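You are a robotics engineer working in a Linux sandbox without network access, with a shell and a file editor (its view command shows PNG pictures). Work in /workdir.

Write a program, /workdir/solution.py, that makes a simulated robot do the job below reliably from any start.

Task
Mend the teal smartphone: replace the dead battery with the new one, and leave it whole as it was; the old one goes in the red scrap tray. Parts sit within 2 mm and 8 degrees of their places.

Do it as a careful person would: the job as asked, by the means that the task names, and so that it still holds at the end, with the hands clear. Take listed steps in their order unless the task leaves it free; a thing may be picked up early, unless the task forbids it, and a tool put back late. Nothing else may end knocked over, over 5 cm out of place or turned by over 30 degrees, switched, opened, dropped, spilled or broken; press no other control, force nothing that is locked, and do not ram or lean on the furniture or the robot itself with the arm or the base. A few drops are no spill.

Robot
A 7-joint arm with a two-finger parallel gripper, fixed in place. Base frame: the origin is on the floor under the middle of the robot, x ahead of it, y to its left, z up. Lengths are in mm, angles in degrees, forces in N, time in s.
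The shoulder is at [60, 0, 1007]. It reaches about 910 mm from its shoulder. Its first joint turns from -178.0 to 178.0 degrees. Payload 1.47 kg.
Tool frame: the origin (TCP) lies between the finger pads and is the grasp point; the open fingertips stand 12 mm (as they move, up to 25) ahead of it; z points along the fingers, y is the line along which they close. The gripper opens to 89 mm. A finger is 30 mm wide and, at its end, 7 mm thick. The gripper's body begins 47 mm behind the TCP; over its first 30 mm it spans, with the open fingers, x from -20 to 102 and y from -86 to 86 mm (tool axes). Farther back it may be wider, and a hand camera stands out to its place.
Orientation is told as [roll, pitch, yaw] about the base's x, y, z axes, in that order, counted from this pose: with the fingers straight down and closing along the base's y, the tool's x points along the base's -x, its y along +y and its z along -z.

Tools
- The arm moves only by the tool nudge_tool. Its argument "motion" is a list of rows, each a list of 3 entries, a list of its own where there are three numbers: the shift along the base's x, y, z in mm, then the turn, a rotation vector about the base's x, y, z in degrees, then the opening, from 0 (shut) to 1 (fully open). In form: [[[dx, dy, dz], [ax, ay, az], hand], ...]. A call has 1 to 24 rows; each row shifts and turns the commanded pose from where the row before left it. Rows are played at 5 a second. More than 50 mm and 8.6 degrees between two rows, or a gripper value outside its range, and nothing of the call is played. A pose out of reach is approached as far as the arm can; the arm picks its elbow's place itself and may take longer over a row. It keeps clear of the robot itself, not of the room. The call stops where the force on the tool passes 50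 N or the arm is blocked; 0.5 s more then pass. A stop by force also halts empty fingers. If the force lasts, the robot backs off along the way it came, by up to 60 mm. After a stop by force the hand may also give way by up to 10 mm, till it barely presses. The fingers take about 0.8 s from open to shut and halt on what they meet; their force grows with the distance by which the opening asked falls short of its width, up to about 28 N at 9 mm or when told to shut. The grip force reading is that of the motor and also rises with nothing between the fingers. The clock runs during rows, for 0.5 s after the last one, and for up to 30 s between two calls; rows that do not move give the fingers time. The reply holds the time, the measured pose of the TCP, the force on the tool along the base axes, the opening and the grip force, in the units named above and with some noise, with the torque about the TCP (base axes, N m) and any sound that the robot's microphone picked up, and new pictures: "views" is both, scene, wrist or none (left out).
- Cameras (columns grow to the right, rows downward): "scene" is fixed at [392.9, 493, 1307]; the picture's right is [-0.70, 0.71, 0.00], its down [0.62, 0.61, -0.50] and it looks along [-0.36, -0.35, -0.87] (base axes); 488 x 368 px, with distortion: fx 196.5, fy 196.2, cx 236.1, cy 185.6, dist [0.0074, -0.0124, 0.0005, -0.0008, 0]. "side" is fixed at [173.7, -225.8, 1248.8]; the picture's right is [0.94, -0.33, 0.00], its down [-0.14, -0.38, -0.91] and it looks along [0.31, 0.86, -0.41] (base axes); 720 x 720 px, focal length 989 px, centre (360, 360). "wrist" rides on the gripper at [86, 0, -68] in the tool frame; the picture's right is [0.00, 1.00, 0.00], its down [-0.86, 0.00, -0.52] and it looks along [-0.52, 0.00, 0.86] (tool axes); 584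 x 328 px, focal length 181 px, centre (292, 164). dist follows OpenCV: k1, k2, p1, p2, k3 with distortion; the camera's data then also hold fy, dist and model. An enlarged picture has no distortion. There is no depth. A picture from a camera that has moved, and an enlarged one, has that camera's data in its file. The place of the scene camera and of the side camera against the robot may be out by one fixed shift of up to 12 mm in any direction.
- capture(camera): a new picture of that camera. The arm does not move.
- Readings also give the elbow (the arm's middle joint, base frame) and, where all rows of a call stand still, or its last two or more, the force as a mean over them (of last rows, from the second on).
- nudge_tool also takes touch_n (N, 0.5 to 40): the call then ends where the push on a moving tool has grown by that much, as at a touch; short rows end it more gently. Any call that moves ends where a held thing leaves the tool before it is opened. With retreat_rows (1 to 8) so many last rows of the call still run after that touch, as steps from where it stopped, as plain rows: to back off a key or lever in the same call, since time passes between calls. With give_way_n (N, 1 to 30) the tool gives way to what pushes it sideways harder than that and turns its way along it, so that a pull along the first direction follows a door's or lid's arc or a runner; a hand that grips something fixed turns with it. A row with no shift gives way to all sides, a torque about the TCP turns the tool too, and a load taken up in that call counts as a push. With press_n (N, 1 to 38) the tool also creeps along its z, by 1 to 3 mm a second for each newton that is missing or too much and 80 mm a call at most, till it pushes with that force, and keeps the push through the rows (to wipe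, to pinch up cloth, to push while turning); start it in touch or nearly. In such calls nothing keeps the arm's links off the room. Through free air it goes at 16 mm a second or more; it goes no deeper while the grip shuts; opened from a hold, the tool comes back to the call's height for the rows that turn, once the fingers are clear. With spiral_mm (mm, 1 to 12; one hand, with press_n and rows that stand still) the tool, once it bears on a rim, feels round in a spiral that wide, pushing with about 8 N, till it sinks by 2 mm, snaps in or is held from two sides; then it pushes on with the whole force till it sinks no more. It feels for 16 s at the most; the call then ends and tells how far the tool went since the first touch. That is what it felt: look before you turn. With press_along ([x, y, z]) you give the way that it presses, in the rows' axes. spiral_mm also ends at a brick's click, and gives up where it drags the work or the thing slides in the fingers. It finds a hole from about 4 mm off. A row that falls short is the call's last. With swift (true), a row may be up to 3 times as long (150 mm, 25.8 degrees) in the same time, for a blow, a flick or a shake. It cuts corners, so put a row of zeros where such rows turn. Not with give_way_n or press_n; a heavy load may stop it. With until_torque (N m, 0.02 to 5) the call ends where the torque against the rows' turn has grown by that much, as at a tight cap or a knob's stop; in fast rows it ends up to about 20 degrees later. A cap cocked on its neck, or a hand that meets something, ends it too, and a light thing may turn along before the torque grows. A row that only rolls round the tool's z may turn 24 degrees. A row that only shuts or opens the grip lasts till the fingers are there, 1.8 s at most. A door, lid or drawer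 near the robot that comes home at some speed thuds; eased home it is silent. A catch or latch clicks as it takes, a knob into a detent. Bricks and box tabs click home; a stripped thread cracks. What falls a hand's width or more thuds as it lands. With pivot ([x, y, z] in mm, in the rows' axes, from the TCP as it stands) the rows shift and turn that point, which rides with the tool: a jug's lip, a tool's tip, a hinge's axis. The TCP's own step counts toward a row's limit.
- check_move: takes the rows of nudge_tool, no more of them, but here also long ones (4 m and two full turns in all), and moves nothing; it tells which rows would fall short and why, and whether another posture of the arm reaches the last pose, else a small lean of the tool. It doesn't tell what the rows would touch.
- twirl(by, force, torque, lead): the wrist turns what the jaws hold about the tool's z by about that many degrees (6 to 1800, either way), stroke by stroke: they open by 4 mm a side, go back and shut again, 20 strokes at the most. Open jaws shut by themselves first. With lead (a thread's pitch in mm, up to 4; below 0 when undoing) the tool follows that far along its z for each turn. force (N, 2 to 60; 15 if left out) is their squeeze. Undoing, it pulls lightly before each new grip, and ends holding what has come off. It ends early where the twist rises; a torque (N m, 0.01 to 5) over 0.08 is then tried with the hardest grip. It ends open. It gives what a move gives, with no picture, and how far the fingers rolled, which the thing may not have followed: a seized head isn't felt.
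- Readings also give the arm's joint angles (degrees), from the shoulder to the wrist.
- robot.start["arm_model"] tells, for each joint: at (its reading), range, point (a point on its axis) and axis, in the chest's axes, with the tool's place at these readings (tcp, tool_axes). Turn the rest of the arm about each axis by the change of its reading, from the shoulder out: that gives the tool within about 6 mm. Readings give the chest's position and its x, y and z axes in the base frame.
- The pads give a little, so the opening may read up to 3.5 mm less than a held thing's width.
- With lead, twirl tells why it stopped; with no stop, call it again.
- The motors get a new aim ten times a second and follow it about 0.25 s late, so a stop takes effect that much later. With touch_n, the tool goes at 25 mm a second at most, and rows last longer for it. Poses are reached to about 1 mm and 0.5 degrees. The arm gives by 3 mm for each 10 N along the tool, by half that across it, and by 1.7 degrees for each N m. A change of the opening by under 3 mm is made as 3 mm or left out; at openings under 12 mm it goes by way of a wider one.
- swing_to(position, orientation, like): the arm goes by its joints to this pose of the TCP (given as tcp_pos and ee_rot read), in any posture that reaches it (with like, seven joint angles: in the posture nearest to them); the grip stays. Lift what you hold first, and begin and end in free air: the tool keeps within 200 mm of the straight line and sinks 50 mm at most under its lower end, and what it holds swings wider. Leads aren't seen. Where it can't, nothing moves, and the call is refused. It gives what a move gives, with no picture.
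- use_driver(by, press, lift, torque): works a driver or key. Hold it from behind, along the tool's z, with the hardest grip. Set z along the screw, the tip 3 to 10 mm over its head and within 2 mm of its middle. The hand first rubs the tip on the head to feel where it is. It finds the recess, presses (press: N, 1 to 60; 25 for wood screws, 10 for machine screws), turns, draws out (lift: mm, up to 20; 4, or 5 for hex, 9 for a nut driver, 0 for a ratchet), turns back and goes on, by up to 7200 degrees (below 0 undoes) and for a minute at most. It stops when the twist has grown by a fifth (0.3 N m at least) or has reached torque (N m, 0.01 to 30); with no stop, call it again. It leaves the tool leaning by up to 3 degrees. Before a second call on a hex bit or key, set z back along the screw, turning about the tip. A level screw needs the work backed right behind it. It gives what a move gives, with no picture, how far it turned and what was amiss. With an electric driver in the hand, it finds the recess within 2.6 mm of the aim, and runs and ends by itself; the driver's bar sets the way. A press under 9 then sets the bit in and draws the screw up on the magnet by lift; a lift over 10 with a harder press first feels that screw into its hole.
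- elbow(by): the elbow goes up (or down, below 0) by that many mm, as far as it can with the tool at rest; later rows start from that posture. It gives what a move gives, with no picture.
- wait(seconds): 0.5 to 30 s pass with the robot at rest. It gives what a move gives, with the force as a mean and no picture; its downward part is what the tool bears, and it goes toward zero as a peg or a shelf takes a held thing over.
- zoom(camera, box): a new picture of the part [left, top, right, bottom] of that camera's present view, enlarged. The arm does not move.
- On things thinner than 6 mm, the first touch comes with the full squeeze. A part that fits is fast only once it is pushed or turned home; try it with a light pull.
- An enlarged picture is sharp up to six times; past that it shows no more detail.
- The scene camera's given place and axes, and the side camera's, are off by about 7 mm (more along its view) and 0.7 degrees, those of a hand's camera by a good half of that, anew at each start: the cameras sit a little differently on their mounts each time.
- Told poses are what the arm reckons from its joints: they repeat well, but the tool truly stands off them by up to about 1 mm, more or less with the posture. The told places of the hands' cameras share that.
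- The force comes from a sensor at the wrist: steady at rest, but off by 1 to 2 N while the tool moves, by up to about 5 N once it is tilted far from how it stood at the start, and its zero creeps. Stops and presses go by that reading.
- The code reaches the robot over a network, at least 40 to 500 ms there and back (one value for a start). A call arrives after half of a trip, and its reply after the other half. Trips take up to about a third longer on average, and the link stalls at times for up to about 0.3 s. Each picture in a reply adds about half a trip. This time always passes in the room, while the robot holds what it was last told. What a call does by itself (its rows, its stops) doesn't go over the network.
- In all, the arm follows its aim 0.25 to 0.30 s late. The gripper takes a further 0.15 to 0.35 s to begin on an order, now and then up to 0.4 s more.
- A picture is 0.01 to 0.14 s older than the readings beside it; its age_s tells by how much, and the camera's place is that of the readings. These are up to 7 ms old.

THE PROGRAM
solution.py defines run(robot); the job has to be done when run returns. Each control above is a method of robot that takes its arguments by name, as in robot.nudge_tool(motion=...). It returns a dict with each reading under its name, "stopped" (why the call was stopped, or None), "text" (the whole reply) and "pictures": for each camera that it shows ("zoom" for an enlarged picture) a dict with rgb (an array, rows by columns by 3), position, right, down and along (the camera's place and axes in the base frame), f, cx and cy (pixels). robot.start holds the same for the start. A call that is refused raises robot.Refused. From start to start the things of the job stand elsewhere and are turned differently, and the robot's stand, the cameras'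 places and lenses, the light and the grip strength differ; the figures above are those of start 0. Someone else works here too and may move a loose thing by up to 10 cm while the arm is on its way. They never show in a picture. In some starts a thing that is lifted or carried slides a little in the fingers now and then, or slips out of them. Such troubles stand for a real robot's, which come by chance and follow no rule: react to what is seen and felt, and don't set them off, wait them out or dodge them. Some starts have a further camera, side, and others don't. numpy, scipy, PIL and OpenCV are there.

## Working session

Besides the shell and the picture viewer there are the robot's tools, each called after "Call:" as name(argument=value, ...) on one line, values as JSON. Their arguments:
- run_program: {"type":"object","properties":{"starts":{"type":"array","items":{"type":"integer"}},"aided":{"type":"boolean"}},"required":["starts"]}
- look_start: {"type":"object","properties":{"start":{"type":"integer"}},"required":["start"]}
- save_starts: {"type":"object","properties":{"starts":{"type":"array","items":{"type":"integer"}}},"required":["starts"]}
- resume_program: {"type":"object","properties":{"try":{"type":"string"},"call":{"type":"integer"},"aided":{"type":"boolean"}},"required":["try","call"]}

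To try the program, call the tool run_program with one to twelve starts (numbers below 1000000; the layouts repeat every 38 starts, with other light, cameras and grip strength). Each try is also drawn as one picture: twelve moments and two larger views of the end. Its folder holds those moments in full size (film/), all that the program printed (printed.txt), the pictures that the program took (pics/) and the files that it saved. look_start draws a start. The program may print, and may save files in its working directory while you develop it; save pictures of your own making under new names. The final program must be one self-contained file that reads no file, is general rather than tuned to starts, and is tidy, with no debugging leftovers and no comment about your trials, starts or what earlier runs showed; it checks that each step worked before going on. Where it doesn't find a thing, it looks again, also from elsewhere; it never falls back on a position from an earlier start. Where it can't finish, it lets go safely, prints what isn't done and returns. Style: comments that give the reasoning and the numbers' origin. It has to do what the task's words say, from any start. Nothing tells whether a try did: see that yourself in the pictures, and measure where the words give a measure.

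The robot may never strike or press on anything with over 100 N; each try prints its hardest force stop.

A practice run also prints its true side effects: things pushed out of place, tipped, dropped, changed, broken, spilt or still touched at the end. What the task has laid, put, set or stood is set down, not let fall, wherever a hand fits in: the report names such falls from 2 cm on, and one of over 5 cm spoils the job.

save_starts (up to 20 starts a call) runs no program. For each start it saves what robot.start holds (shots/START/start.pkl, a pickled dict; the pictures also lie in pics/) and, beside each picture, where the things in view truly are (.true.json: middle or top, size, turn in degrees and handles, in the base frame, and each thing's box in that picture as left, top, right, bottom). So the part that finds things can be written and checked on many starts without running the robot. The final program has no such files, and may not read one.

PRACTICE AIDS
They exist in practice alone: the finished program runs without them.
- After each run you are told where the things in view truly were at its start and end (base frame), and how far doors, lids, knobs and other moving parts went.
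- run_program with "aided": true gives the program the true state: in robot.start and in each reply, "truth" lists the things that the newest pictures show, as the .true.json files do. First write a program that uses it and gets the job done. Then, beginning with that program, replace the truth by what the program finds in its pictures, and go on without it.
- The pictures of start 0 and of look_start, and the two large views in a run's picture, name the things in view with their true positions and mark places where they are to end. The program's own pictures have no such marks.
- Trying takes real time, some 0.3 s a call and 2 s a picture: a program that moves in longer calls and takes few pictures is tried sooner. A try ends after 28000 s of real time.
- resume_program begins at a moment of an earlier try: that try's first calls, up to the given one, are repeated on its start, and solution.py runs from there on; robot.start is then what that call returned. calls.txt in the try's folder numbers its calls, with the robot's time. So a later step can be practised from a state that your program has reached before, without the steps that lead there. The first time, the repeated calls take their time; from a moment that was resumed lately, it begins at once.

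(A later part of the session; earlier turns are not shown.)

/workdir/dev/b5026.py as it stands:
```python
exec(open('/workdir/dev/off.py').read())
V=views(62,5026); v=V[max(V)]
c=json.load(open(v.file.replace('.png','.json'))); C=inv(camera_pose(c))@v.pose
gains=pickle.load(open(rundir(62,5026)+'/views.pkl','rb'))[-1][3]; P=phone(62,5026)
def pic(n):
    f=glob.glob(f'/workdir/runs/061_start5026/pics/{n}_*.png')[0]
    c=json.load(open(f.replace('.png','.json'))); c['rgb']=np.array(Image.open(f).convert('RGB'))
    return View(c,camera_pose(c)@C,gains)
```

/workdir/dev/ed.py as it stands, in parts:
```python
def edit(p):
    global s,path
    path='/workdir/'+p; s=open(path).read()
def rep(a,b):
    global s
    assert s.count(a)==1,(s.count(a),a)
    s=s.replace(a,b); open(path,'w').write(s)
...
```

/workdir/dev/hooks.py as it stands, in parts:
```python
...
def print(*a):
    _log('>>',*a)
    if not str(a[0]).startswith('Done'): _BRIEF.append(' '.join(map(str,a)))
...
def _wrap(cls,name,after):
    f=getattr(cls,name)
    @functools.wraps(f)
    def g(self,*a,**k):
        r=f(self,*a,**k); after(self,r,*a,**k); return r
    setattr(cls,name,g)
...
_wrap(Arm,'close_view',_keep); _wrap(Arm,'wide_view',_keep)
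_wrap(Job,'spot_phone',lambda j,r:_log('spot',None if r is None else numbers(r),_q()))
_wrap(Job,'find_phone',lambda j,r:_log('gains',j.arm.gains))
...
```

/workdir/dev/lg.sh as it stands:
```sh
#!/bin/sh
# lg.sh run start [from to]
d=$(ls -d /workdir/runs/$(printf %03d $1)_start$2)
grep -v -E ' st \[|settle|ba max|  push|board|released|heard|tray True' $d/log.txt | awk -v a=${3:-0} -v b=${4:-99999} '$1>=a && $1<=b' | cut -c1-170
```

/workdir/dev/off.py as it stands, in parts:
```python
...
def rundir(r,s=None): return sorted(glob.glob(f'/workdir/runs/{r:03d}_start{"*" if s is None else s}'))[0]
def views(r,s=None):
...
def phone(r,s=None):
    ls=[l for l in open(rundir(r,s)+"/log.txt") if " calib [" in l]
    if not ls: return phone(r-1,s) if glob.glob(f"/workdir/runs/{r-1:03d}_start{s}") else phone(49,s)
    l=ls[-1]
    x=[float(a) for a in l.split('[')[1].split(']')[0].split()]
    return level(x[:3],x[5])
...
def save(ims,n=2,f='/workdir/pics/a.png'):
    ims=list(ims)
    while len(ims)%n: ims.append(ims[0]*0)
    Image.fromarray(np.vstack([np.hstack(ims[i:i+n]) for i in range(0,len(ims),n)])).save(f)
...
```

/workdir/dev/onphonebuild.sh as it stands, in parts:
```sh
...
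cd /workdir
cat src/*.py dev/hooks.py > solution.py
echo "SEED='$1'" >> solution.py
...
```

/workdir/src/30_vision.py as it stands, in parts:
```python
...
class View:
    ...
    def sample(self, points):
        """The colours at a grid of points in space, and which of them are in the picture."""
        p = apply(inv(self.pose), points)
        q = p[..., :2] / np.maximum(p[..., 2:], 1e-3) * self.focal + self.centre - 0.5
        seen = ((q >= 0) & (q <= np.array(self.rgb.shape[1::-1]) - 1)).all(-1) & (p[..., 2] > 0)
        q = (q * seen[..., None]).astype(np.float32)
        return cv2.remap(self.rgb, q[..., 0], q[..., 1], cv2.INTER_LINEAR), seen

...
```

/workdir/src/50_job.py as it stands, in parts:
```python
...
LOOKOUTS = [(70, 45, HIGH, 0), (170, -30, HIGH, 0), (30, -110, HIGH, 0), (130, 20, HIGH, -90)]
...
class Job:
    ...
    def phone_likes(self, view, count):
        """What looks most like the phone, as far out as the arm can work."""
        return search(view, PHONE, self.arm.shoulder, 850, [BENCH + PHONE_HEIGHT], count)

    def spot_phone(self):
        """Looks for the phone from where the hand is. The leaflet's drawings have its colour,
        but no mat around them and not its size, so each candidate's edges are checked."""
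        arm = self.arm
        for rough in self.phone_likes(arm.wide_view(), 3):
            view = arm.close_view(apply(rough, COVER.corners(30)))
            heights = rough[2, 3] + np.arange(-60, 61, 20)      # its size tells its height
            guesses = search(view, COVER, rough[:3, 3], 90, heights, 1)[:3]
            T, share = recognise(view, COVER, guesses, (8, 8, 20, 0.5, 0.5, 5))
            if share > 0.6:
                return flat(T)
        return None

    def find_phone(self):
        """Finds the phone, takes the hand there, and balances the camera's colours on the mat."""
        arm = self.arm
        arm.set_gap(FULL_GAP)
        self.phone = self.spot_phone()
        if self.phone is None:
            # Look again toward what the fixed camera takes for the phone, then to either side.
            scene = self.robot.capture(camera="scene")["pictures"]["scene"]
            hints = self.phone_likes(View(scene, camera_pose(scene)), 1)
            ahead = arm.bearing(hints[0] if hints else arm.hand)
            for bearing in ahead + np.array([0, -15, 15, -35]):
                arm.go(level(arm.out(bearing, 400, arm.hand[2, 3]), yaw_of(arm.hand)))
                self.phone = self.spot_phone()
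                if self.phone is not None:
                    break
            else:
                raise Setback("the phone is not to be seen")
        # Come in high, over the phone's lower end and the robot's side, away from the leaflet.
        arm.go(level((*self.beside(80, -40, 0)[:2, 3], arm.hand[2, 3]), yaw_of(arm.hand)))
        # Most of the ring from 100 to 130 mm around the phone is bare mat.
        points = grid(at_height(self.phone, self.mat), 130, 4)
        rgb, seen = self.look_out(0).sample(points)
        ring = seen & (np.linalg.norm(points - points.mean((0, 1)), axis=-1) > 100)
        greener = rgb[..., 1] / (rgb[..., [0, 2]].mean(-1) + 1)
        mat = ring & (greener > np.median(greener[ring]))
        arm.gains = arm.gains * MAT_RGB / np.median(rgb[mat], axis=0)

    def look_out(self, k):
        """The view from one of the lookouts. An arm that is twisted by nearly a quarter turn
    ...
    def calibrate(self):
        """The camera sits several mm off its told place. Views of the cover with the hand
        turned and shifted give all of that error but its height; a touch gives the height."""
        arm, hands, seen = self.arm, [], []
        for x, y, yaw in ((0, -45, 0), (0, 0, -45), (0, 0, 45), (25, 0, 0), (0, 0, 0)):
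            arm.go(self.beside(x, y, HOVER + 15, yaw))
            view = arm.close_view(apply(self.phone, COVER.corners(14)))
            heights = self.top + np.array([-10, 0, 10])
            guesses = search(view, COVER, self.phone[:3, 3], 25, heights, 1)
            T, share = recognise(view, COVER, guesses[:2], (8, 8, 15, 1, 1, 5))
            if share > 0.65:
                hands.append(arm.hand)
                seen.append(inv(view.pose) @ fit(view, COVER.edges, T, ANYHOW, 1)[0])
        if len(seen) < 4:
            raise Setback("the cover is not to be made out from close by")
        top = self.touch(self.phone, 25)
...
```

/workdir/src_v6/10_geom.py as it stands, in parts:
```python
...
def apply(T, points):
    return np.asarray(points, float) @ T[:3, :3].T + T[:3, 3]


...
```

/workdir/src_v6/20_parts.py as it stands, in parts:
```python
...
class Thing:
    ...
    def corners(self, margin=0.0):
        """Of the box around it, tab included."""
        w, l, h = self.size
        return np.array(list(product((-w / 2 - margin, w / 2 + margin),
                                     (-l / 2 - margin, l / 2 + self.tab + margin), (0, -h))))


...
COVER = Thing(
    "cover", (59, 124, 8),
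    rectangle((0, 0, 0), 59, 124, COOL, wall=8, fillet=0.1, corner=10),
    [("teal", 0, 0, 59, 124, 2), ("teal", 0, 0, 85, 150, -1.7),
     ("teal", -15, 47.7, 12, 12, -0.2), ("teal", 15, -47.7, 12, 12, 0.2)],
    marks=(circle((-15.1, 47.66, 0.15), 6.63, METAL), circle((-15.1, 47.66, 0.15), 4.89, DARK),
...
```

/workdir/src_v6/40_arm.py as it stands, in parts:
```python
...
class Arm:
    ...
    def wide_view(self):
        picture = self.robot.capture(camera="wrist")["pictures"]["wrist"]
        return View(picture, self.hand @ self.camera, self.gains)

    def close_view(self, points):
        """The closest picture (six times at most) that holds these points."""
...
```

Call:
run_program(starts=[700,701,702,703,704,705,706,707,708,709,710,711], aided=true)

```text
start 700: the program crashed; ended at 1894 s after 740 calls; force stops 0; side effects: none; picture: runs/064_start700/film.png
truly, at the start (base frame, mm): new battery middle [294.0, 369.0, 754.0], turned 46.0 degrees; smartphone cover middle [353.0, 580.0, 775.0], turned 45.0 degrees; red scrap tray top [227.0, 517.0, 744.0], turned 31.0 degrees; battery rest middle [299.0, 365.0, 746.0], turned 46.0 degrees; scrap tray middle [227.0, 517.0, 752.0], turned 31.0 degrees
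truly, at the end (base frame, mm): new battery middle [357.0, 576.0, 773.0], turned 45.0 degrees; coil plate middle [484.0, 529.0, 743.0], turned 60.0 degrees; connector bracket middle [328.0, 596.0, 781.0], turned 131.0 degrees; smartphone cover middle [359.0, 439.0, 744.0], turned 45.0 degrees; dead battery middle [234.0, 522.0, 746.0], turned -59.0 degrees; red scrap tray top [227.0, 517.0, 744.0], turned 31.0 degrees; scrap tray middle [227.0, 517.0, 752.0], turned 31.0 degrees; battery rest middle [299.0, 365.0, 746.0], turned 46.0 degrees; smartphone leaflet middle [150.0, 744.0, 873.0], turned 45.0 degrees; polishing cloth middle [582.0, 831.0, 758.0], its own corners [[637.0, 819.0, 741.0], [625.0, 898.0, 751.0], [454.0, 826.0, 741.0], [596.0, 770.0, 741.0]], 24% lying open
truly, parts that move: door lever turns from 0 (shut) to 40 (open) degrees: -0 at the start, -0 to -0 on the way, -0 at the end
[drop out 4 27 -66] | the fingers do not close on it | [drop in 0 26 -89] | the fingers do not get down beside it | the fingers do not close on it | it is hemmed in | the fingers do not close on it cpu 708
Traceback (most recent call last):
  File "solution.py", line 1709, in run
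    try: _run(_Proxy(robot))
         ~~~~^^^^^^^^^^^^^^^
  File "solution.py", line 1619, in run
    if not job.persist(*step):
           ~~~~~~~~~~~^^^^^^^
  File "solution.py", line 1750, in _ps
    return _persist(self,what,*a)
  File "solution.py", line 1583, in persist
    step(*parts)
    ~~~~^^^^^^^^
  File "solution.py", line 1525, in install
    self.locate(part)
    ~~~~~~~~~~~^^^^^^
  File "solution.py", line 1131, in locate
    T, _, look, *_ = self.hunt(part)
                     ~~~~~~~~~^^^^^^
  File "solution.py", line 1115, in hunt
    if seen := self.sight(part, guess):
               ~~~~~~~~~~^^^^^^^^^^^^^
  File "solution.py", line 1723, in _s
    if getattr(self.arm,'t',0)>_J.setdefault('t0',getattr(self.arm,'t',0))+1700: raise RuntimeError('practice time cut')
                                                                                 ^^^^^^^^^^^^^^^^^^^^^^^^^^^^^^^^^^^^^^^
RuntimeError: practice time cut

start 701: the program ran to its end; ended at 1301 s after 629 calls; force stops 0; side effects: none; picture: runs/064_start701/film.png
truly, at the start (base frame, mm): new battery middle [303.0, 425.0, 754.0], turned 32.0 degrees; smartphone cover middle [283.0, 580.0, 775.0], turned 45.0 degrees; red scrap tray top [131.0, 513.0, 744.0], turned 45.0 degrees; battery rest middle [306.0, 420.0, 746.0], turned 32.0 degrees
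truly, at the end (base frame, mm): new battery middle [287.0, 576.0, 773.0], turned 45.0 degrees; coil plate middle [201.0, 437.0, 743.0], turned 45.0 degrees; connector bracket middle [264.0, 599.0, 775.0], turned 46.0 degrees; smartphone cover middle [426.0, 596.0, 744.0], turned 45.0 degrees; dead battery middle [131.0, 512.0, 746.0], turned -45.0 degrees; red scrap tray top [131.0, 513.0, 744.0], turned 45.0 degrees; scrap tray middle [131.0, 513.0, 752.0], turned 45.0 degrees; smartphone leaflet middle [88.0, 710.0, 873.0], turned 45.0 degrees; battery rest middle [306.0, 420.0, 746.0], turned 32.0 degrees; polishing cloth middle [511.0, 831.0, 758.0], its own corners [[567.0, 819.0, 741.0], [554.0, 898.0, 751.0], [384.0, 826.0, 741.0], [526.0, 770.0, 741.0]], 24% lying open
[drop out 1 24 -90] | the fingers do not close on it | the fingers do not close on it | [drop in 0 26 -67] cpu 316

start 702: the program ran to its end; ended at 805 s after 487 calls; force stops 0; side effects: none; picture: runs/064_start702/film.png
truly, at the start (base frame, mm): new battery middle [422.0, 427.0, 754.0], turned 14.0 degrees; smartphone cover middle [424.0, 580.0, 775.0], turned 45.0 degrees; red scrap tray top [272.0, 513.0, 744.0], turned 45.0 degrees; door lever middle [-200.0, 538.0, 1021.0], turned to -0.0 degrees (shut 0.0, open 40.0); door middle [-405.0, 334.0, 999.0], turned to 0.0 degrees (shut 0.0, open 100.0)
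truly, at the end (base frame, mm): new battery middle [428.0, 576.0, 773.0], turned 45.0 degrees; coil plate middle [525.0, 478.0, 743.0], turned 45.0 degrees; connector bracket middle [405.0, 599.0, 775.0], turned 45.0 degrees; smartphone cover middle [345.0, 365.0, 744.0], turned 45.0 degrees; dead battery middle [278.0, 518.0, 746.0], turned -45.0 degrees; red scrap tray top [272.0, 513.0, 744.0], turned 45.0 degrees; scrap tray middle [272.0, 513.0, 752.0], turned 45.0 degrees; battery rest middle [424.0, 420.0, 746.0], turned 14.0 degrees; smartphone leaflet middle [311.0, 842.0, 873.0], turned 49.0 degrees; polishing cloth middle [652.0, 831.0, 758.0], its own corners [[708.0, 819.0, 741.0], [695.0, 898.0, 751.0], [525.0, 826.0, 741.0], [667.0, 770.0, 741.0]], 24% lying open
truly, parts that move: door lever turns from 0 (shut) to 40 (open) degrees: -0 at the start, -0 to -0 on the way, -0 at the end; door turns from 0 (shut) to 100 (open) degrees: 0 at the start, 0 to 0 on the way, 0 at the end
[drop out -19 34 -90] | [drop in -10 19 -90] | the fingers do not close on it | it is hemmed in cpu 145

start 703: the program ran to its end; ended at 978 s after 497 calls; force stops 0; side effects: none; picture: runs/064_start703/film.png
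truly, at the start (base frame, mm): new battery middle [212.0, 306.0, 754.0], turned 66.0 degrees; smartphone cover middle [283.0, 509.0, 775.0], turned 45.0 degrees; red scrap tray top [131.0, 442.0, 744.0], turned 45.0 degrees; battery rest middle [218.0, 304.0, 746.0], turned 66.0 degrees; scrap tray middle [131.0, 442.0, 752.0], turned 45.0 degrees
truly, at the end (base frame, mm): new battery middle [287.0, 506.0, 773.0], turned 45.0 degrees; coil plate middle [244.0, 408.0, 743.0], turned 45.0 degrees; connector bracket middle [264.0, 528.0, 775.0], turned 45.0 degrees; smartphone cover middle [424.0, 521.0, 744.0], turned 45.0 degrees; dead battery middle [132.0, 443.0, 746.0], turned -45.0 degrees; red scrap tray top [131.0, 442.0, 744.0], turned 45.0 degrees; scrap tray middle [131.0, 442.0, 752.0], turned 45.0 degrees; battery rest middle [218.0, 304.0, 746.0], turned 66.0 degrees; smartphone leaflet middle [152.0, 738.0, 873.0], turned 45.0 degrees; polishing cloth middle [511.0, 760.0, 758.0], its own corners [[567.0, 748.0, 741.0], [554.0, 827.0, 751.0], [384.0, 755.0, 741.0], [526.0, 699.0, 741.0]], 24% lying open
it slipped out of the fingers | [drop out 0 26 -45] | [drop in 9 34 -90] | the fingers do not get down beside it | it is hemmed in cpu 156

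start 704: the program ran to its end; ended at 866 s after 477 calls; force stops 0; side effects: none; picture: runs/064_start704/film.png
truly, at the start (base frame, mm): new battery middle [276.0, 322.0, 754.0], turned 8.0 degrees; smartphone cover middle [318.0, 474.0, 775.0], turned 45.0 degrees; red scrap tray top [166.0, 407.0, 744.0], turned 45.0 degrees; door lever middle [-307.0, 432.0, 1021.0], turned to -0.0 degrees (shut 0.0, open 40.0); scrap tray middle [166.0, 407.0, 752.0], turned 45.0 degrees; smartphone leaflet middle [113.0, 626.0, 873.0], turned 41.0 degrees; battery rest middle [277.0, 316.0, 746.0], turned 8.0 degrees
truly, at the end (base frame, mm): new battery middle [276.0, 322.0, 754.0], turned 8.0 degrees; coil plate middle [383.0, 562.0, 743.0], turned 45.0 degrees; connector bracket middle [292.0, 500.0, 775.0], turned -64.0 degrees; smartphone cover middle [463.0, 489.0, 744.0], turned 45.0 degrees; dead battery middle [322.0, 470.0, 773.0], turned 45.0 degrees; red scrap tray top [166.0, 407.0, 744.0], turned 45.0 degrees; scrap tray middle [166.0, 407.0, 752.0], turned 45.0 degrees; smartphone leaflet middle [113.0, 626.0, 873.0], turned 41.0 degrees; battery rest middle [277.0, 316.0, 746.0], turned 8.0 degrees; polishing cloth middle [546.0, 725.0, 758.0], its own corners [[602.0, 713.0, 741.0], [589.0, 792.0, 751.0], [419.0, 720.0, 741.0], [561.0, 664.0, 741.0]], 24% lying open
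truly, parts that move: door lever turns from 0 (shut) to 40 (open) degrees: -0 at the start, -0 to -0 on the way, -0 at the end
[drop out -8 33 -90] | the fingers do not get down beside it | it is hemmed in | the fingers do not close on it | it is hemmed in | the fingers do not close on it | it is hemmed in | the fingers do not close on it | Not done: take out the connector bracket; put the dead battery in the scrap tray; fit the new battery; refit the connector bracket; refit the coil plate; refit the cover; see that the dead battery is still in the tray cpu 154

start 705: the program ran to its end; ended at 1339 s after 692 calls; force stops 0; side effects: none; picture: runs/064_start705/film.png
truly, at the start (base frame, mm): new battery middle [349.0, 377.0, 754.0], turned 37.0 degrees; smartphone cover middle [424.0, 580.0, 775.0], turned 45.0 degrees; red scrap tray top [305.0, 527.0, 744.0], turned 135.0 degrees; battery rest middle [353.0, 371.0, 746.0], turned 37.0 degrees; scrap tray middle [305.0, 527.0, 752.0], turned 135.0 degrees
truly, at the end (base frame, mm): new battery middle [428.0, 576.0, 773.0], turned 45.0 degrees; coil plate middle [542.0, 495.0, 743.0], turned 45.0 degrees; connector bracket middle [405.0, 599.0, 775.0], turned 45.0 degrees; smartphone cover middle [429.0, 439.0, 744.0], turned 45.0 degrees; dead battery middle [310.0, 531.0, 746.0], turned -45.0 degrees; red scrap tray top [305.0, 527.0, 744.0], turned 135.0 degrees; scrap tray middle [305.0, 527.0, 752.0], turned 135.0 degrees; battery rest middle [353.0, 371.0, 746.0], turned 37.0 degrees; smartphone leaflet middle [264.0, 805.0, 873.0], turned 48.0 degrees; polishing cloth middle [652.0, 830.0, 758.0], its own corners [[708.0, 819.0, 741.0], [695.0, 898.0, 751.0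], [525.0, 826.0, 741.0], [667.0, 770.0, 741.0]], 24% lying open
[drop out -4 9 -90] | the fingers do not close on it | it is hemmed in | the fingers do not close on it | [drop in 0 26 -80] | the fingers do not get down beside it | it is hemmed in cpu 405

start 706: the program ran to its end; ended at 783 s after 426 calls; force stops 0; side effects: none; picture: runs/064_start706/film.png
truly, at the start (base frame, mm): new battery middle [353.0, 307.0, 754.0], turned 46.0 degrees; smartphone cover middle [389.0, 474.0, 775.0], turned 45.0 degrees; red scrap tray top [237.0, 407.0, 744.0], turned 45.0 degrees; battery rest middle [358.0, 302.0, 746.0], turned 46.0 degrees; scrap tray middle [237.0, 407.0, 752.0], turned 45.0 degrees; smartphone leaflet middle [229.0, 708.0, 873.0], turned 44.0 degrees
truly, at the end (base frame, mm): new battery middle [393.0, 470.0, 773.0], turned 44.0 degrees; coil plate middle [457.0, 559.0, 743.0], turned 45.0 degrees; connector bracket middle [370.0, 493.0, 775.0], turned 45.0 degrees; smartphone cover middle [536.0, 485.0, 744.0], turned 45.0 degrees; dead battery middle [243.0, 413.0, 746.0], turned -45.0 degrees; red scrap tray top [237.0, 407.0, 744.0], turned 45.0 degrees; scrap tray middle [237.0, 407.0, 752.0], turned 45.0 degrees; battery rest middle [358.0, 302.0, 746.0], turned 46.0 degrees; smartphone leaflet middle [229.0, 708.0, 873.0], turned 44.0 degrees; polishing cloth middle [617.0, 724.0, 758.0], its own corners [[673.0, 713.0, 741.0], [660.0, 791.0, 751.0], [490.0, 720.0, 741.0], [632.0, 664.0, 741.0]], 24% lying open
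[drop out 5 11 -90] | [drop in 11 19 -90] cpu 178

start 707: the program ran to its end; ended at 667 s after 440 calls; force stops 0; side effects: none; picture: runs/064_start707/film.png
truly, at the start (base frame, mm): new battery middle [290.0, 254.0, 754.0], turned 83.0 degrees; smartphone cover middle [353.0, 438.0, 775.0], turned 45.0 degrees; red scrap tray top [233.0, 395.0, 744.0], turned -145.0 degrees; battery rest middle [296.0, 253.0, 746.0], turned 83.0 degrees; scrap tray middle [233.0, 395.0, 752.0], turned -145.0 degrees
truly, at the end (base frame, mm): new battery middle [357.0, 435.0, 773.0], turned 45.0 degrees; coil plate middle [419.0, 527.0, 743.0], turned 45.0 degrees; connector bracket middle [334.0, 458.0, 775.0], turned 45.0 degrees; smartphone cover middle [497.0, 453.0, 744.0], turned 45.0 degrees; dead battery middle [241.0, 400.0, 746.0], turned -55.0 degrees; red scrap tray top [233.0, 395.0, 744.0], turned -145.0 degrees; scrap tray middle [233.0, 395.0, 752.0], turned -145.0 degrees; smartphone leaflet middle [164.0, 607.0, 873.0], turned 47.0 degrees; battery rest middle [296.0, 253.0, 746.0], turned 83.0 degrees; polishing cloth middle [582.0, 689.0, 758.0], its own corners [[637.0, 677.0, 741.0], [625.0, 756.0, 751.0], [454.0, 685.0, 741.0], [596.0, 628.0, 741.0]], 24% lying open
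[drop out 0 26 -62] | the fingers do not close on it | [drop in -11 32 -90] cpu 119

start 708: the program ran to its end; ended at 1355 s after 751 calls; force stops 0; side effects: none; picture: runs/064_start708/film.png
truly, at the start (base frame, mm): new battery middle [496.0, 347.0, 754.0], turned 44.0 degrees; smartphone cover middle [495.0, 509.0, 775.0], turned 45.0 degrees; red scrap tray top [343.0, 442.0, 744.0], turned 45.0 degrees; scrap tray middle [343.0, 442.0, 752.0], turned 45.0 degrees; battery rest middle [500.0, 342.0, 746.0], turned 44.0 degrees; door lever middle [-130.0, 467.0, 1021.0], turned to -0.0 degrees (shut 0.0, open 40.0); smartphone leaflet middle [336.0, 686.0, 873.0], turned 42.0 degrees
truly, at the end (base frame, mm): new battery middle [499.0, 505.0, 773.0], turned 45.0 degrees; coil plate middle [452.0, 423.0, 743.0], turned 45.0 degrees; connector bracket middle [476.0, 528.0, 775.0], turned 45.0 degrees; smartphone cover middle [417.0, 298.0, 744.0], turned 45.0 degrees; dead battery middle [345.0, 443.0, 746.0], turned -45.0 degrees; red scrap tray top [343.0, 442.0, 744.0], turned 45.0 degrees; scrap tray middle [343.0, 442.0, 752.0], turned 45.0 degrees; smartphone leaflet middle [336.0, 686.0, 873.0], turned 42.0 degrees; battery rest middle [500.0, 342.0, 746.0], turned 44.0 degrees; polishing cloth middle [723.0, 760.0, 758.0], its own corners [[779.0, 748.0, 741.0], [766.0, 827.0, 751.0], [596.0, 755.0, 741.0], [738.0, 699.0, 741.0]], 24% lying open
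truly, parts that move: door lever turns from 0 (shut) to 40 (open) degrees: -0 at the start, -0 to -0 on the way, -0 at the end
[drop out 3 25 -101] | the fingers do not close on it | it is hemmed in | the fingers do not close on it | it slipped out of the fingers | it is hemmed in | [drop in 0 26 -29] | the fingers do not close on it | it is hemmed in cpu 346

start 709: the program ran to its end; ended at 561 s after 388 calls; force stops 0; side effects: none; picture: runs/064_start709/film.png
truly, at the start (base frame, mm): new battery middle [239.0, 408.0, 754.0], turned 31.0 degrees; smartphone cover middle [318.0, 615.0, 775.0], turned 45.0 degrees; red scrap tray top [196.0, 574.0, 744.0], turned -33.0 degrees; scrap tray middle [196.0, 574.0, 752.0], turned -33.0 degrees; battery rest middle [242.0, 402.0, 746.0], turned 31.0 degrees
truly, at the end (base frame, mm): new battery middle [322.0, 611.0, 773.0], turned 45.0 degrees; coil plate middle [451.0, 568.0, 743.0], turned 60.0 degrees; connector bracket middle [299.0, 634.0, 775.0], turned 45.0 degrees; smartphone cover middle [321.0, 477.0, 744.0], turned 45.0 degrees; dead battery middle [199.0, 579.0, 746.0], turned -33.0 degrees; red scrap tray top [196.0, 574.0, 744.0], turned -33.0 degrees; scrap tray middle [196.0, 574.0, 752.0], turned -33.0 degrees; battery rest middle [242.0, 402.0, 746.0], turned 31.0 degrees; smartphone leaflet middle [180.0, 847.0, 873.0], turned 50.0 degrees; polishing cloth middle [546.0, 866.0, 758.0], its own corners [[602.0, 854.0, 741.0], [589.0, 933.0, 751.0], [419.0, 861.0, 741.0], [561.0, 805.0, 741.0]], 24% lying open
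[drop out 0 26 -2] | [drop in -0 15 -101] cpu 82

start 710: the program ran to its end; ended at 771 s after 487 calls; force stops 0; side effects: none; picture: runs/064_start710/film.png
truly, at the start (base frame, mm): new battery middle [463.0, 385.0, 754.0], turned 40.0 degrees; smartphone cover middle [495.0, 509.0, 775.0], turned 45.0 degrees; red scrap tray top [343.0, 442.0, 744.0], turned 45.0 degrees; battery rest middle [467.0, 380.0, 746.0], turned 40.0 degrees
truly, at the end (base frame, mm): new battery middle [499.0, 506.0, 773.0], turned 45.0 degrees; coil plate middle [568.0, 385.0, 743.0], turned -45.0 degrees; connector bracket middle [476.0, 528.0, 775.0], turned -135.0 degrees; smartphone cover middle [421.0, 295.0, 744.0], turned 45.0 degrees; dead battery middle [351.0, 450.0, 746.0], turned -45.0 degrees; red scrap tray top [343.0, 442.0, 744.0], turned 45.0 degrees; scrap tray middle [343.0, 442.0, 752.0], turned 45.0 degrees; battery rest middle [467.0, 380.0, 746.0], turned 40.0 degrees; smartphone leaflet middle [329.0, 700.0, 873.0], turned 48.0 degrees; polishing cloth middle [723.0, 760.0, 758.0], its own corners [[779.0, 748.0, 741.0], [766.0, 827.0, 751.0], [596.0, 755.0, 741.0], [738.0, 699.0, 741.0]], 24% lying open
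[drop out 14 23 -101] | the fingers do not close on it | [drop in 14 26 -90] cpu 133

start 711: the program ran to its end; ended at 197 s after 129 calls; force stops 0; side effects: none; picture: runs/064_start711/film.png
truly, at the start (base frame, mm): new battery middle [429.0, 456.0, 754.0], turned 50.0 degrees; smartphone cover middle [389.0, 615.0, 775.0], turned 45.0 degrees; red scrap tray top [237.0, 548.0, 744.0], turned 45.0 degrees; battery rest middle [434.0, 452.0, 746.0], turned 50.0 degrees
truly, at the end (base frame, mm): new battery middle [429.0, 456.0, 754.0], turned 50.0 degrees; smartphone cover middle [389.0, 615.0, 775.0], turned 45.0 degrees; red scrap tray top [237.0, 548.0, 744.0], turned 45.0 degrees; scrap tray middle [237.0, 548.0, 752.0], turned 45.0 degrees; battery rest middle [434.0, 452.0, 746.0], turned 50.0 degrees; smartphone leaflet middle [162.0, 771.0, 873.0], turned 48.0 degrees
the cover is not to be made out from close by | Not done: calibrate the hand camera; take off the cover; take out the coil plate; take out the connector bracket; put the dead battery in the scrap tray; fit the new battery; refit the connector bracket; refit the coil plate; refit the cover; see that the dead battery is still in the tray cpu 30
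```

```bash
cd /workdir && head -12 runs/064_start711/log.txt | cut -c1-200; ls runs/064_start711/pics/*.png | head -14 | sed 's/.*\///' | tr '\n' ' '; python3 - <<'E'
import glob,cv2,numpy as np
ps=[p for p in sorted(glob.glob('/workdir/runs/064_start711/pics/*.png')) if 'scene' not in p and 'side' not in p][:9]
ims=[]
for p in ps:
    im=cv2.resize(cv2.imread(p),(480,270),interpolation=cv2.INTER_AREA); cv2.putText(im,p.split('/')[-1][:-4],(4,14),0,.5,(0,255,255)); ims.append(im)
cv2.imwrite('/workdir/pics/s711.png',np.vstack([np.hstack(ims[k:k+3]) for k in range(0,9,3)]))
E
```

```text
     1 #3   spot [379.63 582.83 794.13   0.     0.    43.1 ] (0.35, 0.75, 12, 0.07)
    11 #7   gains [0.59 0.64 0.63]
    11 #7   >> Done: find the phone
    27 #17  >> Setback (calibrate the hand camera): the cover is not to be made out from close by
    42 #27  >> Setback (calibrate the hand camera): the cover is not to be made out from close by
    57 #37  >> Setback (calibrate the hand camera): the cover is not to be made out from close by
    72 #47  >> Setback (calibrate the hand camera): the cover is not to be made out from close by
    88 #57  >> Setback (calibrate the hand camera): the cover is not to be made out from close by
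   103 #67  >> Setback (calibrate the hand camera): the cover is not to be made out from close by
   118 #77  >> Setback (calibrate the hand camera): the cover is not to be made out from close by
   133 #87  >> Setback (calibrate the hand camera): the cover is not to be made out from close by
   148 #97  >> Setback (calibrate the hand camera): the cover is not to be made out from close by
000_scene.png 000_side.png 000_wrist.png 002_wrist.png 003_zoom.png 008_wrist.png 011_zoom.png 013_zoom.png 016_zoom.png 018_zoom.png 021_zoom.png 023_zoom.png 026_zoom.png 028_zoom.png 
```

View /workdir/pics/s711.png

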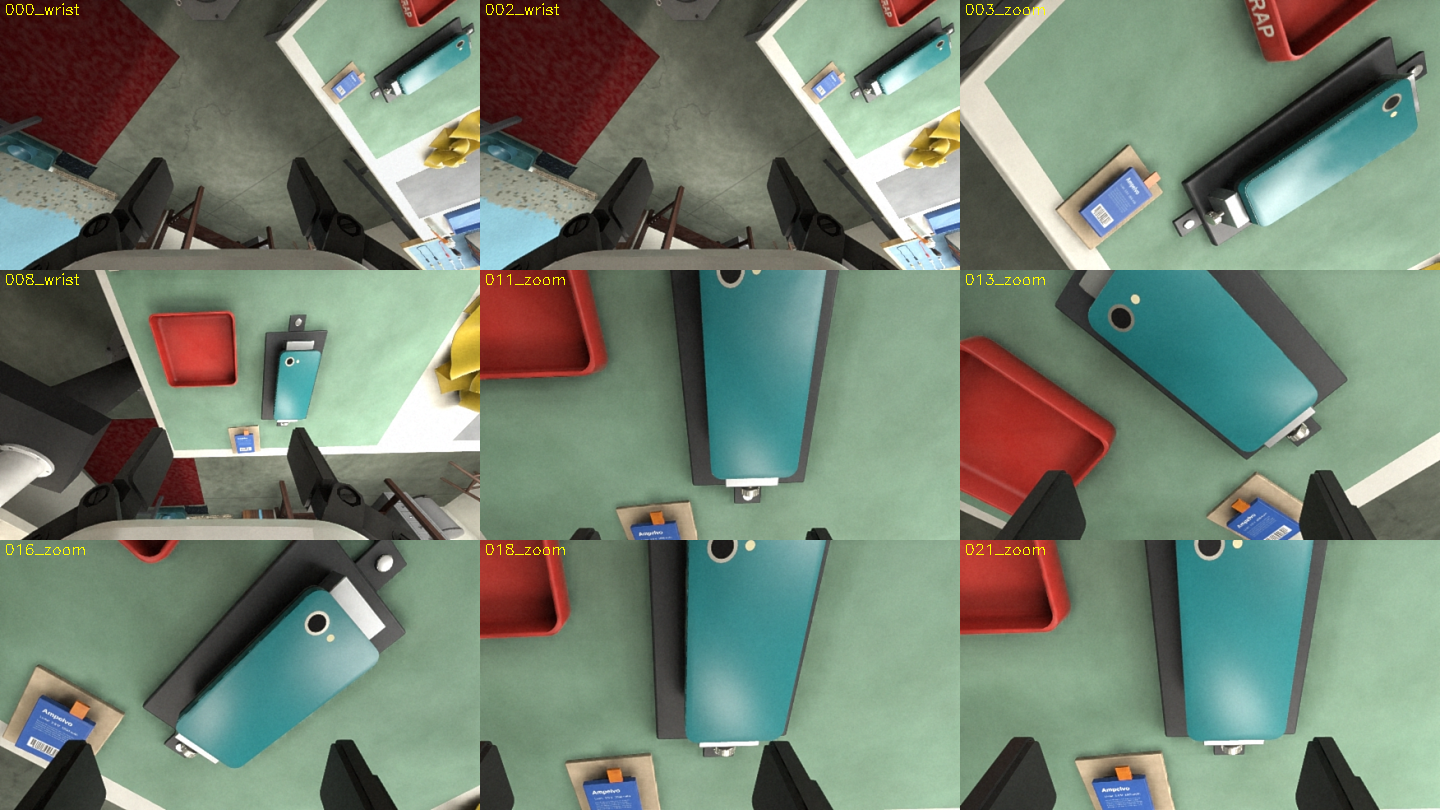

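```bash
cd /workdir && python3 - <<'E'
exec(open('/workdir/dev/ed.py').read())
edit('src/50_job.py')
rep('''    def spot_phone(self):
        """Looks for the phone from where the hand is. The leaflet's drawings have its colour,
        but no mat around them and not its size, so each candidate's edges are checked."""
        arm = self.arm
        for rough in self.phone_likes(arm.wide_view(), 3):
            view = arm.close_view(apply(rough, COVER.corners(30)))
''','''    def spot_phone(self, wide):
        """Looks for the phone in the hand's present view. The leaflet's drawings have its colour,
        but no mat around them and not its size, so each candidate's edges are checked."""
        for rough in self.phone_likes(wide, 3):
            view = self.arm.close_view(apply(rough, COVER.corners(30)))
''')
rep('''        self.phone = self.spot_phone()
        if self.phone is None:
            # Look''','''        self.phone = self.spot_phone(arm.wide_view())
        if self.phone is None:
            # Look''')
rep("                self.phone = self.spot_phone()\n","                self.phone = self.spot_phone(arm.wide_view())\n")
rep('''        arm, hands, seen = self.arm, [], []
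''','''        arm, hands, seen = self.arm, [], []
        # From afar, its size tells the phone's distance only to a tenth, so it is spotted anew.
        closer = (self.spot_phone(self.look_out(k)) for k in range(len(LOOKOUTS)))
        self.phone = next((T for T in closer if T is not None), self.phone)
''')
edit('dev/hooks.py')
rep("_wrap(Job,'spot_phone',lambda j,r:","_wrap(Job,'spot_phone',lambda j,r,v:")
E
sh dev/lg.sh 64 704 | grep -v -E "tray|released|grip|settle|board" | sed -n '/DROP/,$p' | cut -c1-150 | head -60
```

```text
   150 #117 DROP connector bracket out [ -7.  33.  10.   0.  -0. -90.]
   155 #120 >> Setback (take out the connector bracket): it slipped out of the fingers
   183 #135 sight connector bracket [-7.7 35.2  1.  10.8  1.3 77.6] q0.97 m0.68  n 233 T[-8, 36, -1] y-102 t11
   193 #137 measure connector bracket [  -7.7   35.2    1.    -1.4   11.5 -102.1] q1.00 n 2 T[-8, 36, -1] y-102 t11
   193 #138 HOLD connector bracket turn 0 [0. 0.] cost 4.0 slope 10
   208 #149 >> Setback (take out the connector bracket): the fingers do not get down beside it
   236 #163 sight connector bracket [-7.8 35.4  0.9 11.7  4.7 77.7] q0.91 m0.65  n 227 T[-8, 36, -1] y-102 t11
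   249 #166 measure connector bracket [  -7.8   35.3    0.9   -5.    12.3 -101.6] q0.97 n 2 T[-8, 36, -1] y-102 t11
   249 #167 HOLD connector bracket turn 270 [0. 0.] cost 4.0 slope 12
   270 #180 >> Setback (take out the connector bracket): the fingers do not get down beside it
   299 #195 sight connector bracket [-7.7 35.5  0.9 12.   5.7 77.8] q0.98 m0.69  n 231 T[-8, 36, -1] y-102 t11
   309 #197 measure connector bracket [  -7.8   35.4    0.9   -6.1   12.7 -101.4] q0.97 n 2 T[-8, 36, -1] y-102 t11
   309 #198 HOLD connector bracket turn 0 [-14.  60.] cost 5.0 slope 48
   325 #206 DRAG from [-7.5 35.2 26.7  0.  -0.4  0.4] to [10.1 17.4 26.7] F [ 0.2 -0.4  0.4]
   328 #207 DRAG end [10.3 18.6 21.1  0.  -0.4  0.4] F [-2.  -1.4  5.6] True
   328 #207 >> Setback (take out the connector bracket): it is hemmed in
   354 #220 sight connector bracket [-5.8 35.8 -1.1  7.2  5.2 74.4] q0.89 m0.65  n 229 T[-6, 36, -3] y-105 t6
   367 #223 measure connector bracket [  -5.9   35.5   -1.1   -5.6    7.7 -105.3] q0.82 n 2 T[-6, 36, -3] y-105 t6
   367 #224 HOLD connector bracket turn 270 [-22.   0.] cost 4.5 slope 8
   385 #235 straddle [-0.58 -0.01  0.7  -0.03 -0.37 -0.06] F [0.5 0.1 0.1]
   387 #236   shut 13 13.1 [ 0.5  -0.03 -0.19]
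   388 #237   shut 0 0.0 [0.9  0.02 1.15]
   390 #238   shut 21.0 20.7 [ 0.87 -0.59  2.09]
   390 #238 >> Setback (take out the connector bracket): the fingers do not close on it
   422 #253 sight connector bracket [-6.5 36.4 -1.1  6.9  5.2 72.2] q0.89 m0.65  n 222 T[-7, 37, -3] y-107 t6
   435 #256 measure connector bracket [  -6.5   36.    -1.1   -5.7    7.5 -107.7] q0.84 n 2 T[-7, 37, -3] y-107 t6
   435 #257 HOLD connector bracket turn 270 [21. 15.] cost 4.8 slope 17
   455 #269 straddle [-0.51  0.48  3.03  0.01 -0.19  0.1 ] F [ 0.  -0.4  0.6]
   456 #270   shut 13 12.7 [ 0.33 -0.03  0.25]
   458 #271   shut 0 0.0 [0.41 0.03 0.07]
   460 #272   shut 21.0 20.7 [0.34 0.04 0.24]
   460 #272 >> Setback (take out the connector bracket): the fingers do not close on it
   492 #287 sight connector bracket [-6.9 36.6 -1.   0.   0.  70.1] q0.81 m0.66  n 220 T[-7, 37, -3] y-109 t7
   505 #290 measure connector bracket [  -6.9   36.6   -1.    -0.     0.  -109.6] q0.92 n 2 T[-7, 37, -3] y-109 t7
   505 #291 HOLD connector bracket turn 90 [-28.  60.] cost 5.5 slope 60
   522 #300 DRAG from [-5.9 37.1 23.6 -0.4  0.1  0.3] to [11.7 19.4 23.6] F [-0.2  0.2  0.4]
   525 #301 DRAG end [10.6 19.5 21.  -0.2  0.  -0.1] F [-1.2  0.   3. ] True
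   525 #301 >> Setback (take out the connector bracket): it is hemmed in
   550 #313 sight connector bracket [-5.6 36.5 -1.1  0.   0.  67.7] q0.80 m0.65  n 217 T[-6, 37, -3] y-112 t6
   563 #316 measure connector bracket [  -5.8   36.3   -1.1   -0.     0.  -111.8] q0.79 n 2 T[-6, 37, -3] y-112 t6
   563 #317 HOLD connector bracket turn 0 [13. 15.] cost 4.8 slope 15
   578 #327 straddle [ 0.14  0.44  1.45  0.04  0.08 -0.06] F [-0.1 -0.4 -0.2]
   580 #328   shut 37 37.2 [-0.1  -0.16 -0.15]
   582 #329   shut 0 0.0 [ 0.17 -0.39  0.88]
   583 #330   shut 45.0 44.8 [-0.23  0.41  1.33]
   583 #330 >> Setback (take out the connector bracket): the fingers do not close on it
   613 #344 sight connector bracket [-2.1 35.5 -1.3  0.   0.  70.8] q0.80 m0.65  n 223 T[-2, 36, -4] y-109 t0
   626 #347 measure connector bracket [  -1.9   35.2   -1.3   -0.     0.  -109.3] q0.74 n 2 T[-2, 36, -4] y-109 t0
   626 #348 HOLD connector bracket turn 270 [ -6. -45.] cost 5.2 slope 45
   650 #365 straddle [-0.15 -1.72  1.99 -0.2   0.14 -0.3 ] F [-0.1 -0.2 -0.1]
   652 #366   shut 13 12.3 [ 0.05 -0.35 -0.02]
   654 #367   shut 0 0.0 [ 0.09 -0.26 -0.07]
   655 #368   shut 21.0 20.7 [ 0.11 -0.31 -0.03]
   655 #368 >> Setback (take out the connector bracket): the fingers do not close on it
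   688 #383 sight connector bracket [-2.6 35.6 -1.5  0.   0.  71. ] q0.80 m0.65  n 218 T[-2, 36, -4] y-109 t0
   702 #386 measure connector bracket [  -2.4   35.4   -1.5   -0.     0.  -109. ] q0.71 n 2 T[-2, 36, -4] y-109 t0
   702 #387 HOLD connector bracket turn 0 [  7. -45.] cost 4.8 slope 45
   719 #396 DRAG from [-2.4 35.6 22.7 -0.  -0.1 -0. ] to [ 4.1 59.7 22.7] F [0.  0.  0.6]
   722 #397 DRAG end [ 3.8 59.1 22.6 -0.1 -0.2 -0.1] F [ 1.3 -2.4  4.3] True
   722 #397 >> Setback (take out the connector bracket): it is hemmed in
```

```bash
cd /workdir && sh dev/lg.sh 64 700 | grep -v -E "tray|released|grip|settle|board|none at|q0\.[0-4]" | sed -n '/DROP connector bracket in/,$p' | cut -c1-150 | head -50; echo; sh dev/lg.sh 64 710 | grep -E "DROP|connector.*T\[" | grep -v -E "none at|q0\.[0-4]" | cut -c1-150 | head -24
```

```text
   478 #305 DROP connector bracket in [  1.  27.   9.   0.  -0. -89.]
   483 #308 >> Setback (refit the connector bracket): it slipped out of the fingers
   508 #321 sight connector bracket [ 0.3 26.7  1.1  0.   0.  89.1] q0.67 m0.58  n 205 T[0, 27, -2] y90 t4
   545 #330 sight connector bracket [-0.2 26.4 -0.2 -0.4  8.1 89.6] q0.76 m0.58  n 372 T[0, 27, -2] y90 t4
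   555 #332 measure connector bracket [  0.3  27.   -0.3  -8.1  -0.4 -89.7] q0.63 n 2 T[0, 27, -2] y90 t4
   555 #333 HOLD connector bracket turn 0 [0. 0.] cost 4.0 slope 7
   576 #349 >> Setback (refit the connector bracket): the fingers do not get down beside it
   602 #363 sight connector bracket [ 0.4 26.2  1.8 -0.  -0.  89.1] q0.68 m0.59  n 206 T[0, 27, -2] y90 t4
   612 #365 measure connector bracket [  0.4  26.6   1.8   0.   -0.  -91.1] q0.63 n 2 T[0, 27, -2] y90 t4
   612 #366 HOLD connector bracket turn 90 [0. 0.] cost 4.0 slope 0
   634 #381 straddle [ 0.52  0.11 -0.14 -0.   -0.09  0.23] F [0.1 0.4 0. ]
   636 #382   shut 13 13.2 [-0.07  0.16  0.63]
   637 #383   shut 0 0.0 [0.38 0.62 2.72]
   639 #384   shut 21.0 20.8 [-0.13  0.49  2.38]
   639 #384 >> Setback (refit the connector bracket): the fingers do not close on it
   685 #403 sight connector bracket [ -4.3 -27.9  -0.8  -0.   -0.   -0.3] q0.53 m0.49  n 278 T[-7, 28, 2] y87 t90
   978 #479 HOLD connector bracket turn 0 [0. 0.] cost 4.0 slope 0
   997 #488 DRAG from [ -4.  -28.   21.4   0.3   0.2  -0.2] to [ 8.4 -6.3 21.4] F [-0.2  0.4  0.3]
  1000 #489 DRAG end [ 7.9 -6.6 21.1  0.1  0.1  0.1] F [ 0.1 -2.2  4.3] True
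  1000 #489 >> Setback (refit the connector bracket): it is hemmed in
  1026 #501 sight connector bracket [  5.4 -27.8  -0.7   0.    0.   -0.2] q0.56 m0.53  n 206 T[-7, 29, 2] y87 t90
  1390 #590 HOLD connector bracket turn 90 [0. 0.] cost 4.0 slope 0
  1407 #599 straddle [0.26 0.54 0.99 0.11 0.1  0.15] F [-0.6  0.6  0.5]
  1409 #600   shut 13 14.0 [-0.45  0.56  0.6 ]
  1410 #601   shut 0 0.0 [-0.39  0.63  0.49]
  1412 #602   shut 21.0 20.8 [-0.38  0.6   0.46]
  1412 #602 >> Setback (refit the connector bracket): the fingers do not close on it
  1442 #615 sight connector bracket [  5.3 -28.1  -0.3   0.    0.    0. ] q0.57 m0.53  n 204 T[-7, 29, 2] y87 t90
  1834 #712 HOLD connector bracket turn 90 [21. 15.] cost 4.8 slope 15
  1851 #722 straddle [-0.33  0.47  0.48  0.1  -0.1  -0.01] F [-0.7  0.3  0.2]
  1853 #723   shut 13 13.2 [-0.76  0.51 -0.04]
  1854 #724   shut 0 0.0 [-0.81  0.57 -0.11]
  1856 #725   shut 21.0 20.8 [-0.8   0.57 -0.11]
  1856 #725 >> Setback (refit the connector bracket): the fingers do not close on it
  1887 #739 sight connector bracket [ -4.7 -28.    0.3  -0.   -0.   -0.1] q0.57 m0.54  n 204 T[-7, 29, 2] y86 t90

   123 #98  measure connector bracket [-0.  26.5 -1.8  0.  -0.  -0. ] q0.92 n 2 T[0, 26, -4] y0 t0
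   139 #109 DROP connector bracket out [  15.   22.   10.    1.   -0. -101.]
   170 #126 sight connector bracket [15.1 22.7 -0.3 -5.8  2.2 78.7] q0.83 m0.61  n 215 T[15, 23, -2] y-101 t5
   180 #128 measure connector bracket [  15.2   22.7   -0.3   -2.4   -6.1 -101.2] q0.55 n 2 T[15, 23, -2] y-101 t5
   224 #156 sight connector bracket [15.4 22.8  1.2 -0.   0.  75.5] q0.68 m0.59  n 213 T[15, 23, -2] y-104 t5
   234 #158 measure connector bracket [  15.8   22.7    1.2   -0.    -0.  -104.8] q0.71 n 2 T[15, 23, -2] y-104 t5
   292 #189 sight connector bracket [ 55.    4.4 -34.5  -0.    0.   87.6] q0.91 m0.91 DOWN n 333 T[55, 5, -37] y-92 t180
   303 #191 measure connector bracket [ 55.4   4.5 -34.5   0.   -0.  -92.1] q1.00 n 2 T[55, 5, -37] y-92 t180
   464 #303 measure connector bracket [ 55.4   4.8 -34.5   0.   -0.  -92.1] q0.92 n 2 T[55, 5, -37] y-92 t180
   480 #316 DROP connector bracket in [ 13.  26.  10.   0.  -0. -90.]
   511 #333 sight connector bracket [11.7 25.5  1.1 -5.4  4.9 88.6] q0.77 m0.72 DOWN n 200 T[12, 25, -1] y-92 t178
   521 #335 measure connector bracket [ 12.1  25.5   1.1  -5.   -5.3 -90.6] q0.55 n 2 T[12, 25, -1] y-92 t178
   588 #365 sight connector bracket [105.9  43.8 -34.5   0.   -0.   61.7] q0.99 m0.99 DOWN n 327 T[105, 44, -37] y62 t180
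   596 #367 measure connector bracket [ 105.9   43.7  -34.5    0.    -0.  -118.1] q0.84 n 2 T[105, 44, -37] y62 t180
   625 #388 measure connector bracket [ 116.1   27.9  -34.5    0.    -0.  -119.9] q1.00 n 2 T[116, 27, -37] y60 t180
   688 #417 sight connector bracket [114.9  24.3 -34.7   0.   -0.   59.9] q1.00 m0.75  n 234 T[114, 25, -37] y60 t0
   696 #419 measure connector bracket [ 114.6   24.4  -34.5    0.    -0.  -120.1] q1.00 n 2 T[114, 25, -37] y60 t0
   757 #476 measure connector bracket [ 0.  26.6 -1.8 -0.  -0.   0.3] q0.95 n 2 T[0, 26, -4] y-180 t0
```

```bash
cd /workdir && grep -E "measure (connector|dead|new)|board" runs/064_start709/log.txt | cut -c1-110 | head -20; cat > /tmp/t.py <<'E'
exec(open('/workdir/dev/off.py').read())
V=views(64,709); P=phone(64,709)
L=open(rundir(64,709)+'/log.txt').read().split('\n')
ns=[int(l.split('#')[1].split()[0]) for l in L if 'measure dead' in l][:1]+[int(l.split('#')[1].split()[0]) for l in L if ' board ' in l][:1]
print(ns)
ims=[]
def rect(v,z):
    x,y=np.meshgrid(np.arange(-36,36,1/7),np.arange(70,-70,-1/7)); rgb,_=v.sample(apply(P,np.dstack([x,y,0*x+z])))
    im=(255*(np.clip(rgb,0,255)/255)**.6).astype(np.uint8)
    for a in range(-30,31,10): cv2.line(im,(int((a+36)*7),0),(int((a+36)*7),12),(255,255,0)); cv2.putText(im,str(a),(int((a+36)*7)-10,26),0,.4,(255,255,0))
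    for b in range(-60,61,10): cv2.line(im,(0,int((70-b)*7)),(12,int((70-b)*7)),(255,255,0)); cv2.putText(im,str(b),(14,int((70-b)*7)+4),0,.4,(255,255,0))
    return im
ims=[rect(V[ns[0]],-4)]
exec(open('/workdir/dev/b5026.py').read().split('\n',1)[1])
ims+=[rect(pic(482),-4),rect(pic(498),-4)]
save(ims,3)
E
python3 /tmp/t.py
```

```text
   123 #103 measure connector bracket [ 0.  27.1 -1.8  0.   0.   0.1] q0.95 n 2 T[-1, 26, -4] y0 t0
   173 #131 measure connector bracket [-0.3 27.1 -0.7  0.   0.  -1.8] q0.95 n 2 T[-1, 26, -3] y-2 t0
   204 #153 measure connector bracket [ 75.8  27.3 -34.5   0.   -0.  -89.8] q1.00 n 2 T[75, 27, -37] y-90 t0
   216 #163 measure dead battery [ -0.  -12.3  -3.6  -0.   -0.   -0.1] q0.82 n 2 T[-1, -6, -6] y0 t0
   260 #200 measure dead battery [-116.3   56.5  -30.5    0.1   -0.   -78. ] q0.89 n 2 T[-110, 58, -33] y-78 t
   305 #214 measure new battery [-204.5  -97.2  -22.8   -0.     0.   -14.1] q0.97 n 2 T[-203, -91, -25] y-14 t
   326 #232 board [-0.19  0.42 -0.04  0.   -0.    0.14] [0.98]
   351 #254 measure new battery [ -0.4 -12.8  -3.6  -0.    0.    0. ] q0.89 n 2 T[-1, -6, -6] y0 t0
   351 #255 board [-0.27  0.8  -0.3  -0.02 -0.    0.12] [0.99]
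   373 #271 measure connector bracket [ 76.1  27.2 -34.5   0.   -0.  -89.9] q1.00 n 2 T[75, 27, -37] y-90 t0
   430 #302 measure connector bracket [ -1.   14.9   1.1  -0.1  -0.1 -98.7] q0.89 n 2 T[-2, 15, -1] y-99 t1
   493 #333 measure connector bracket [ -15.6 -143.1  -34.5    0.    -0.  -179.8] q1.00 n 2 T[-15, -143, -37] 
   512 #345 board [-0.07  0.29 -0.11 -0.01  0.    0.11] [0.8]
   547 #377 measure connector bracket [-0.1 26.9 -1.8  0.   0.  -0.1] q0.92 n 2 T[-1, 26, -4] y0 t0
   547 #378 board [ 0.06  0.11 -0.18 -0.01 -0.    0.07] [1.0]
[163, 232]
```

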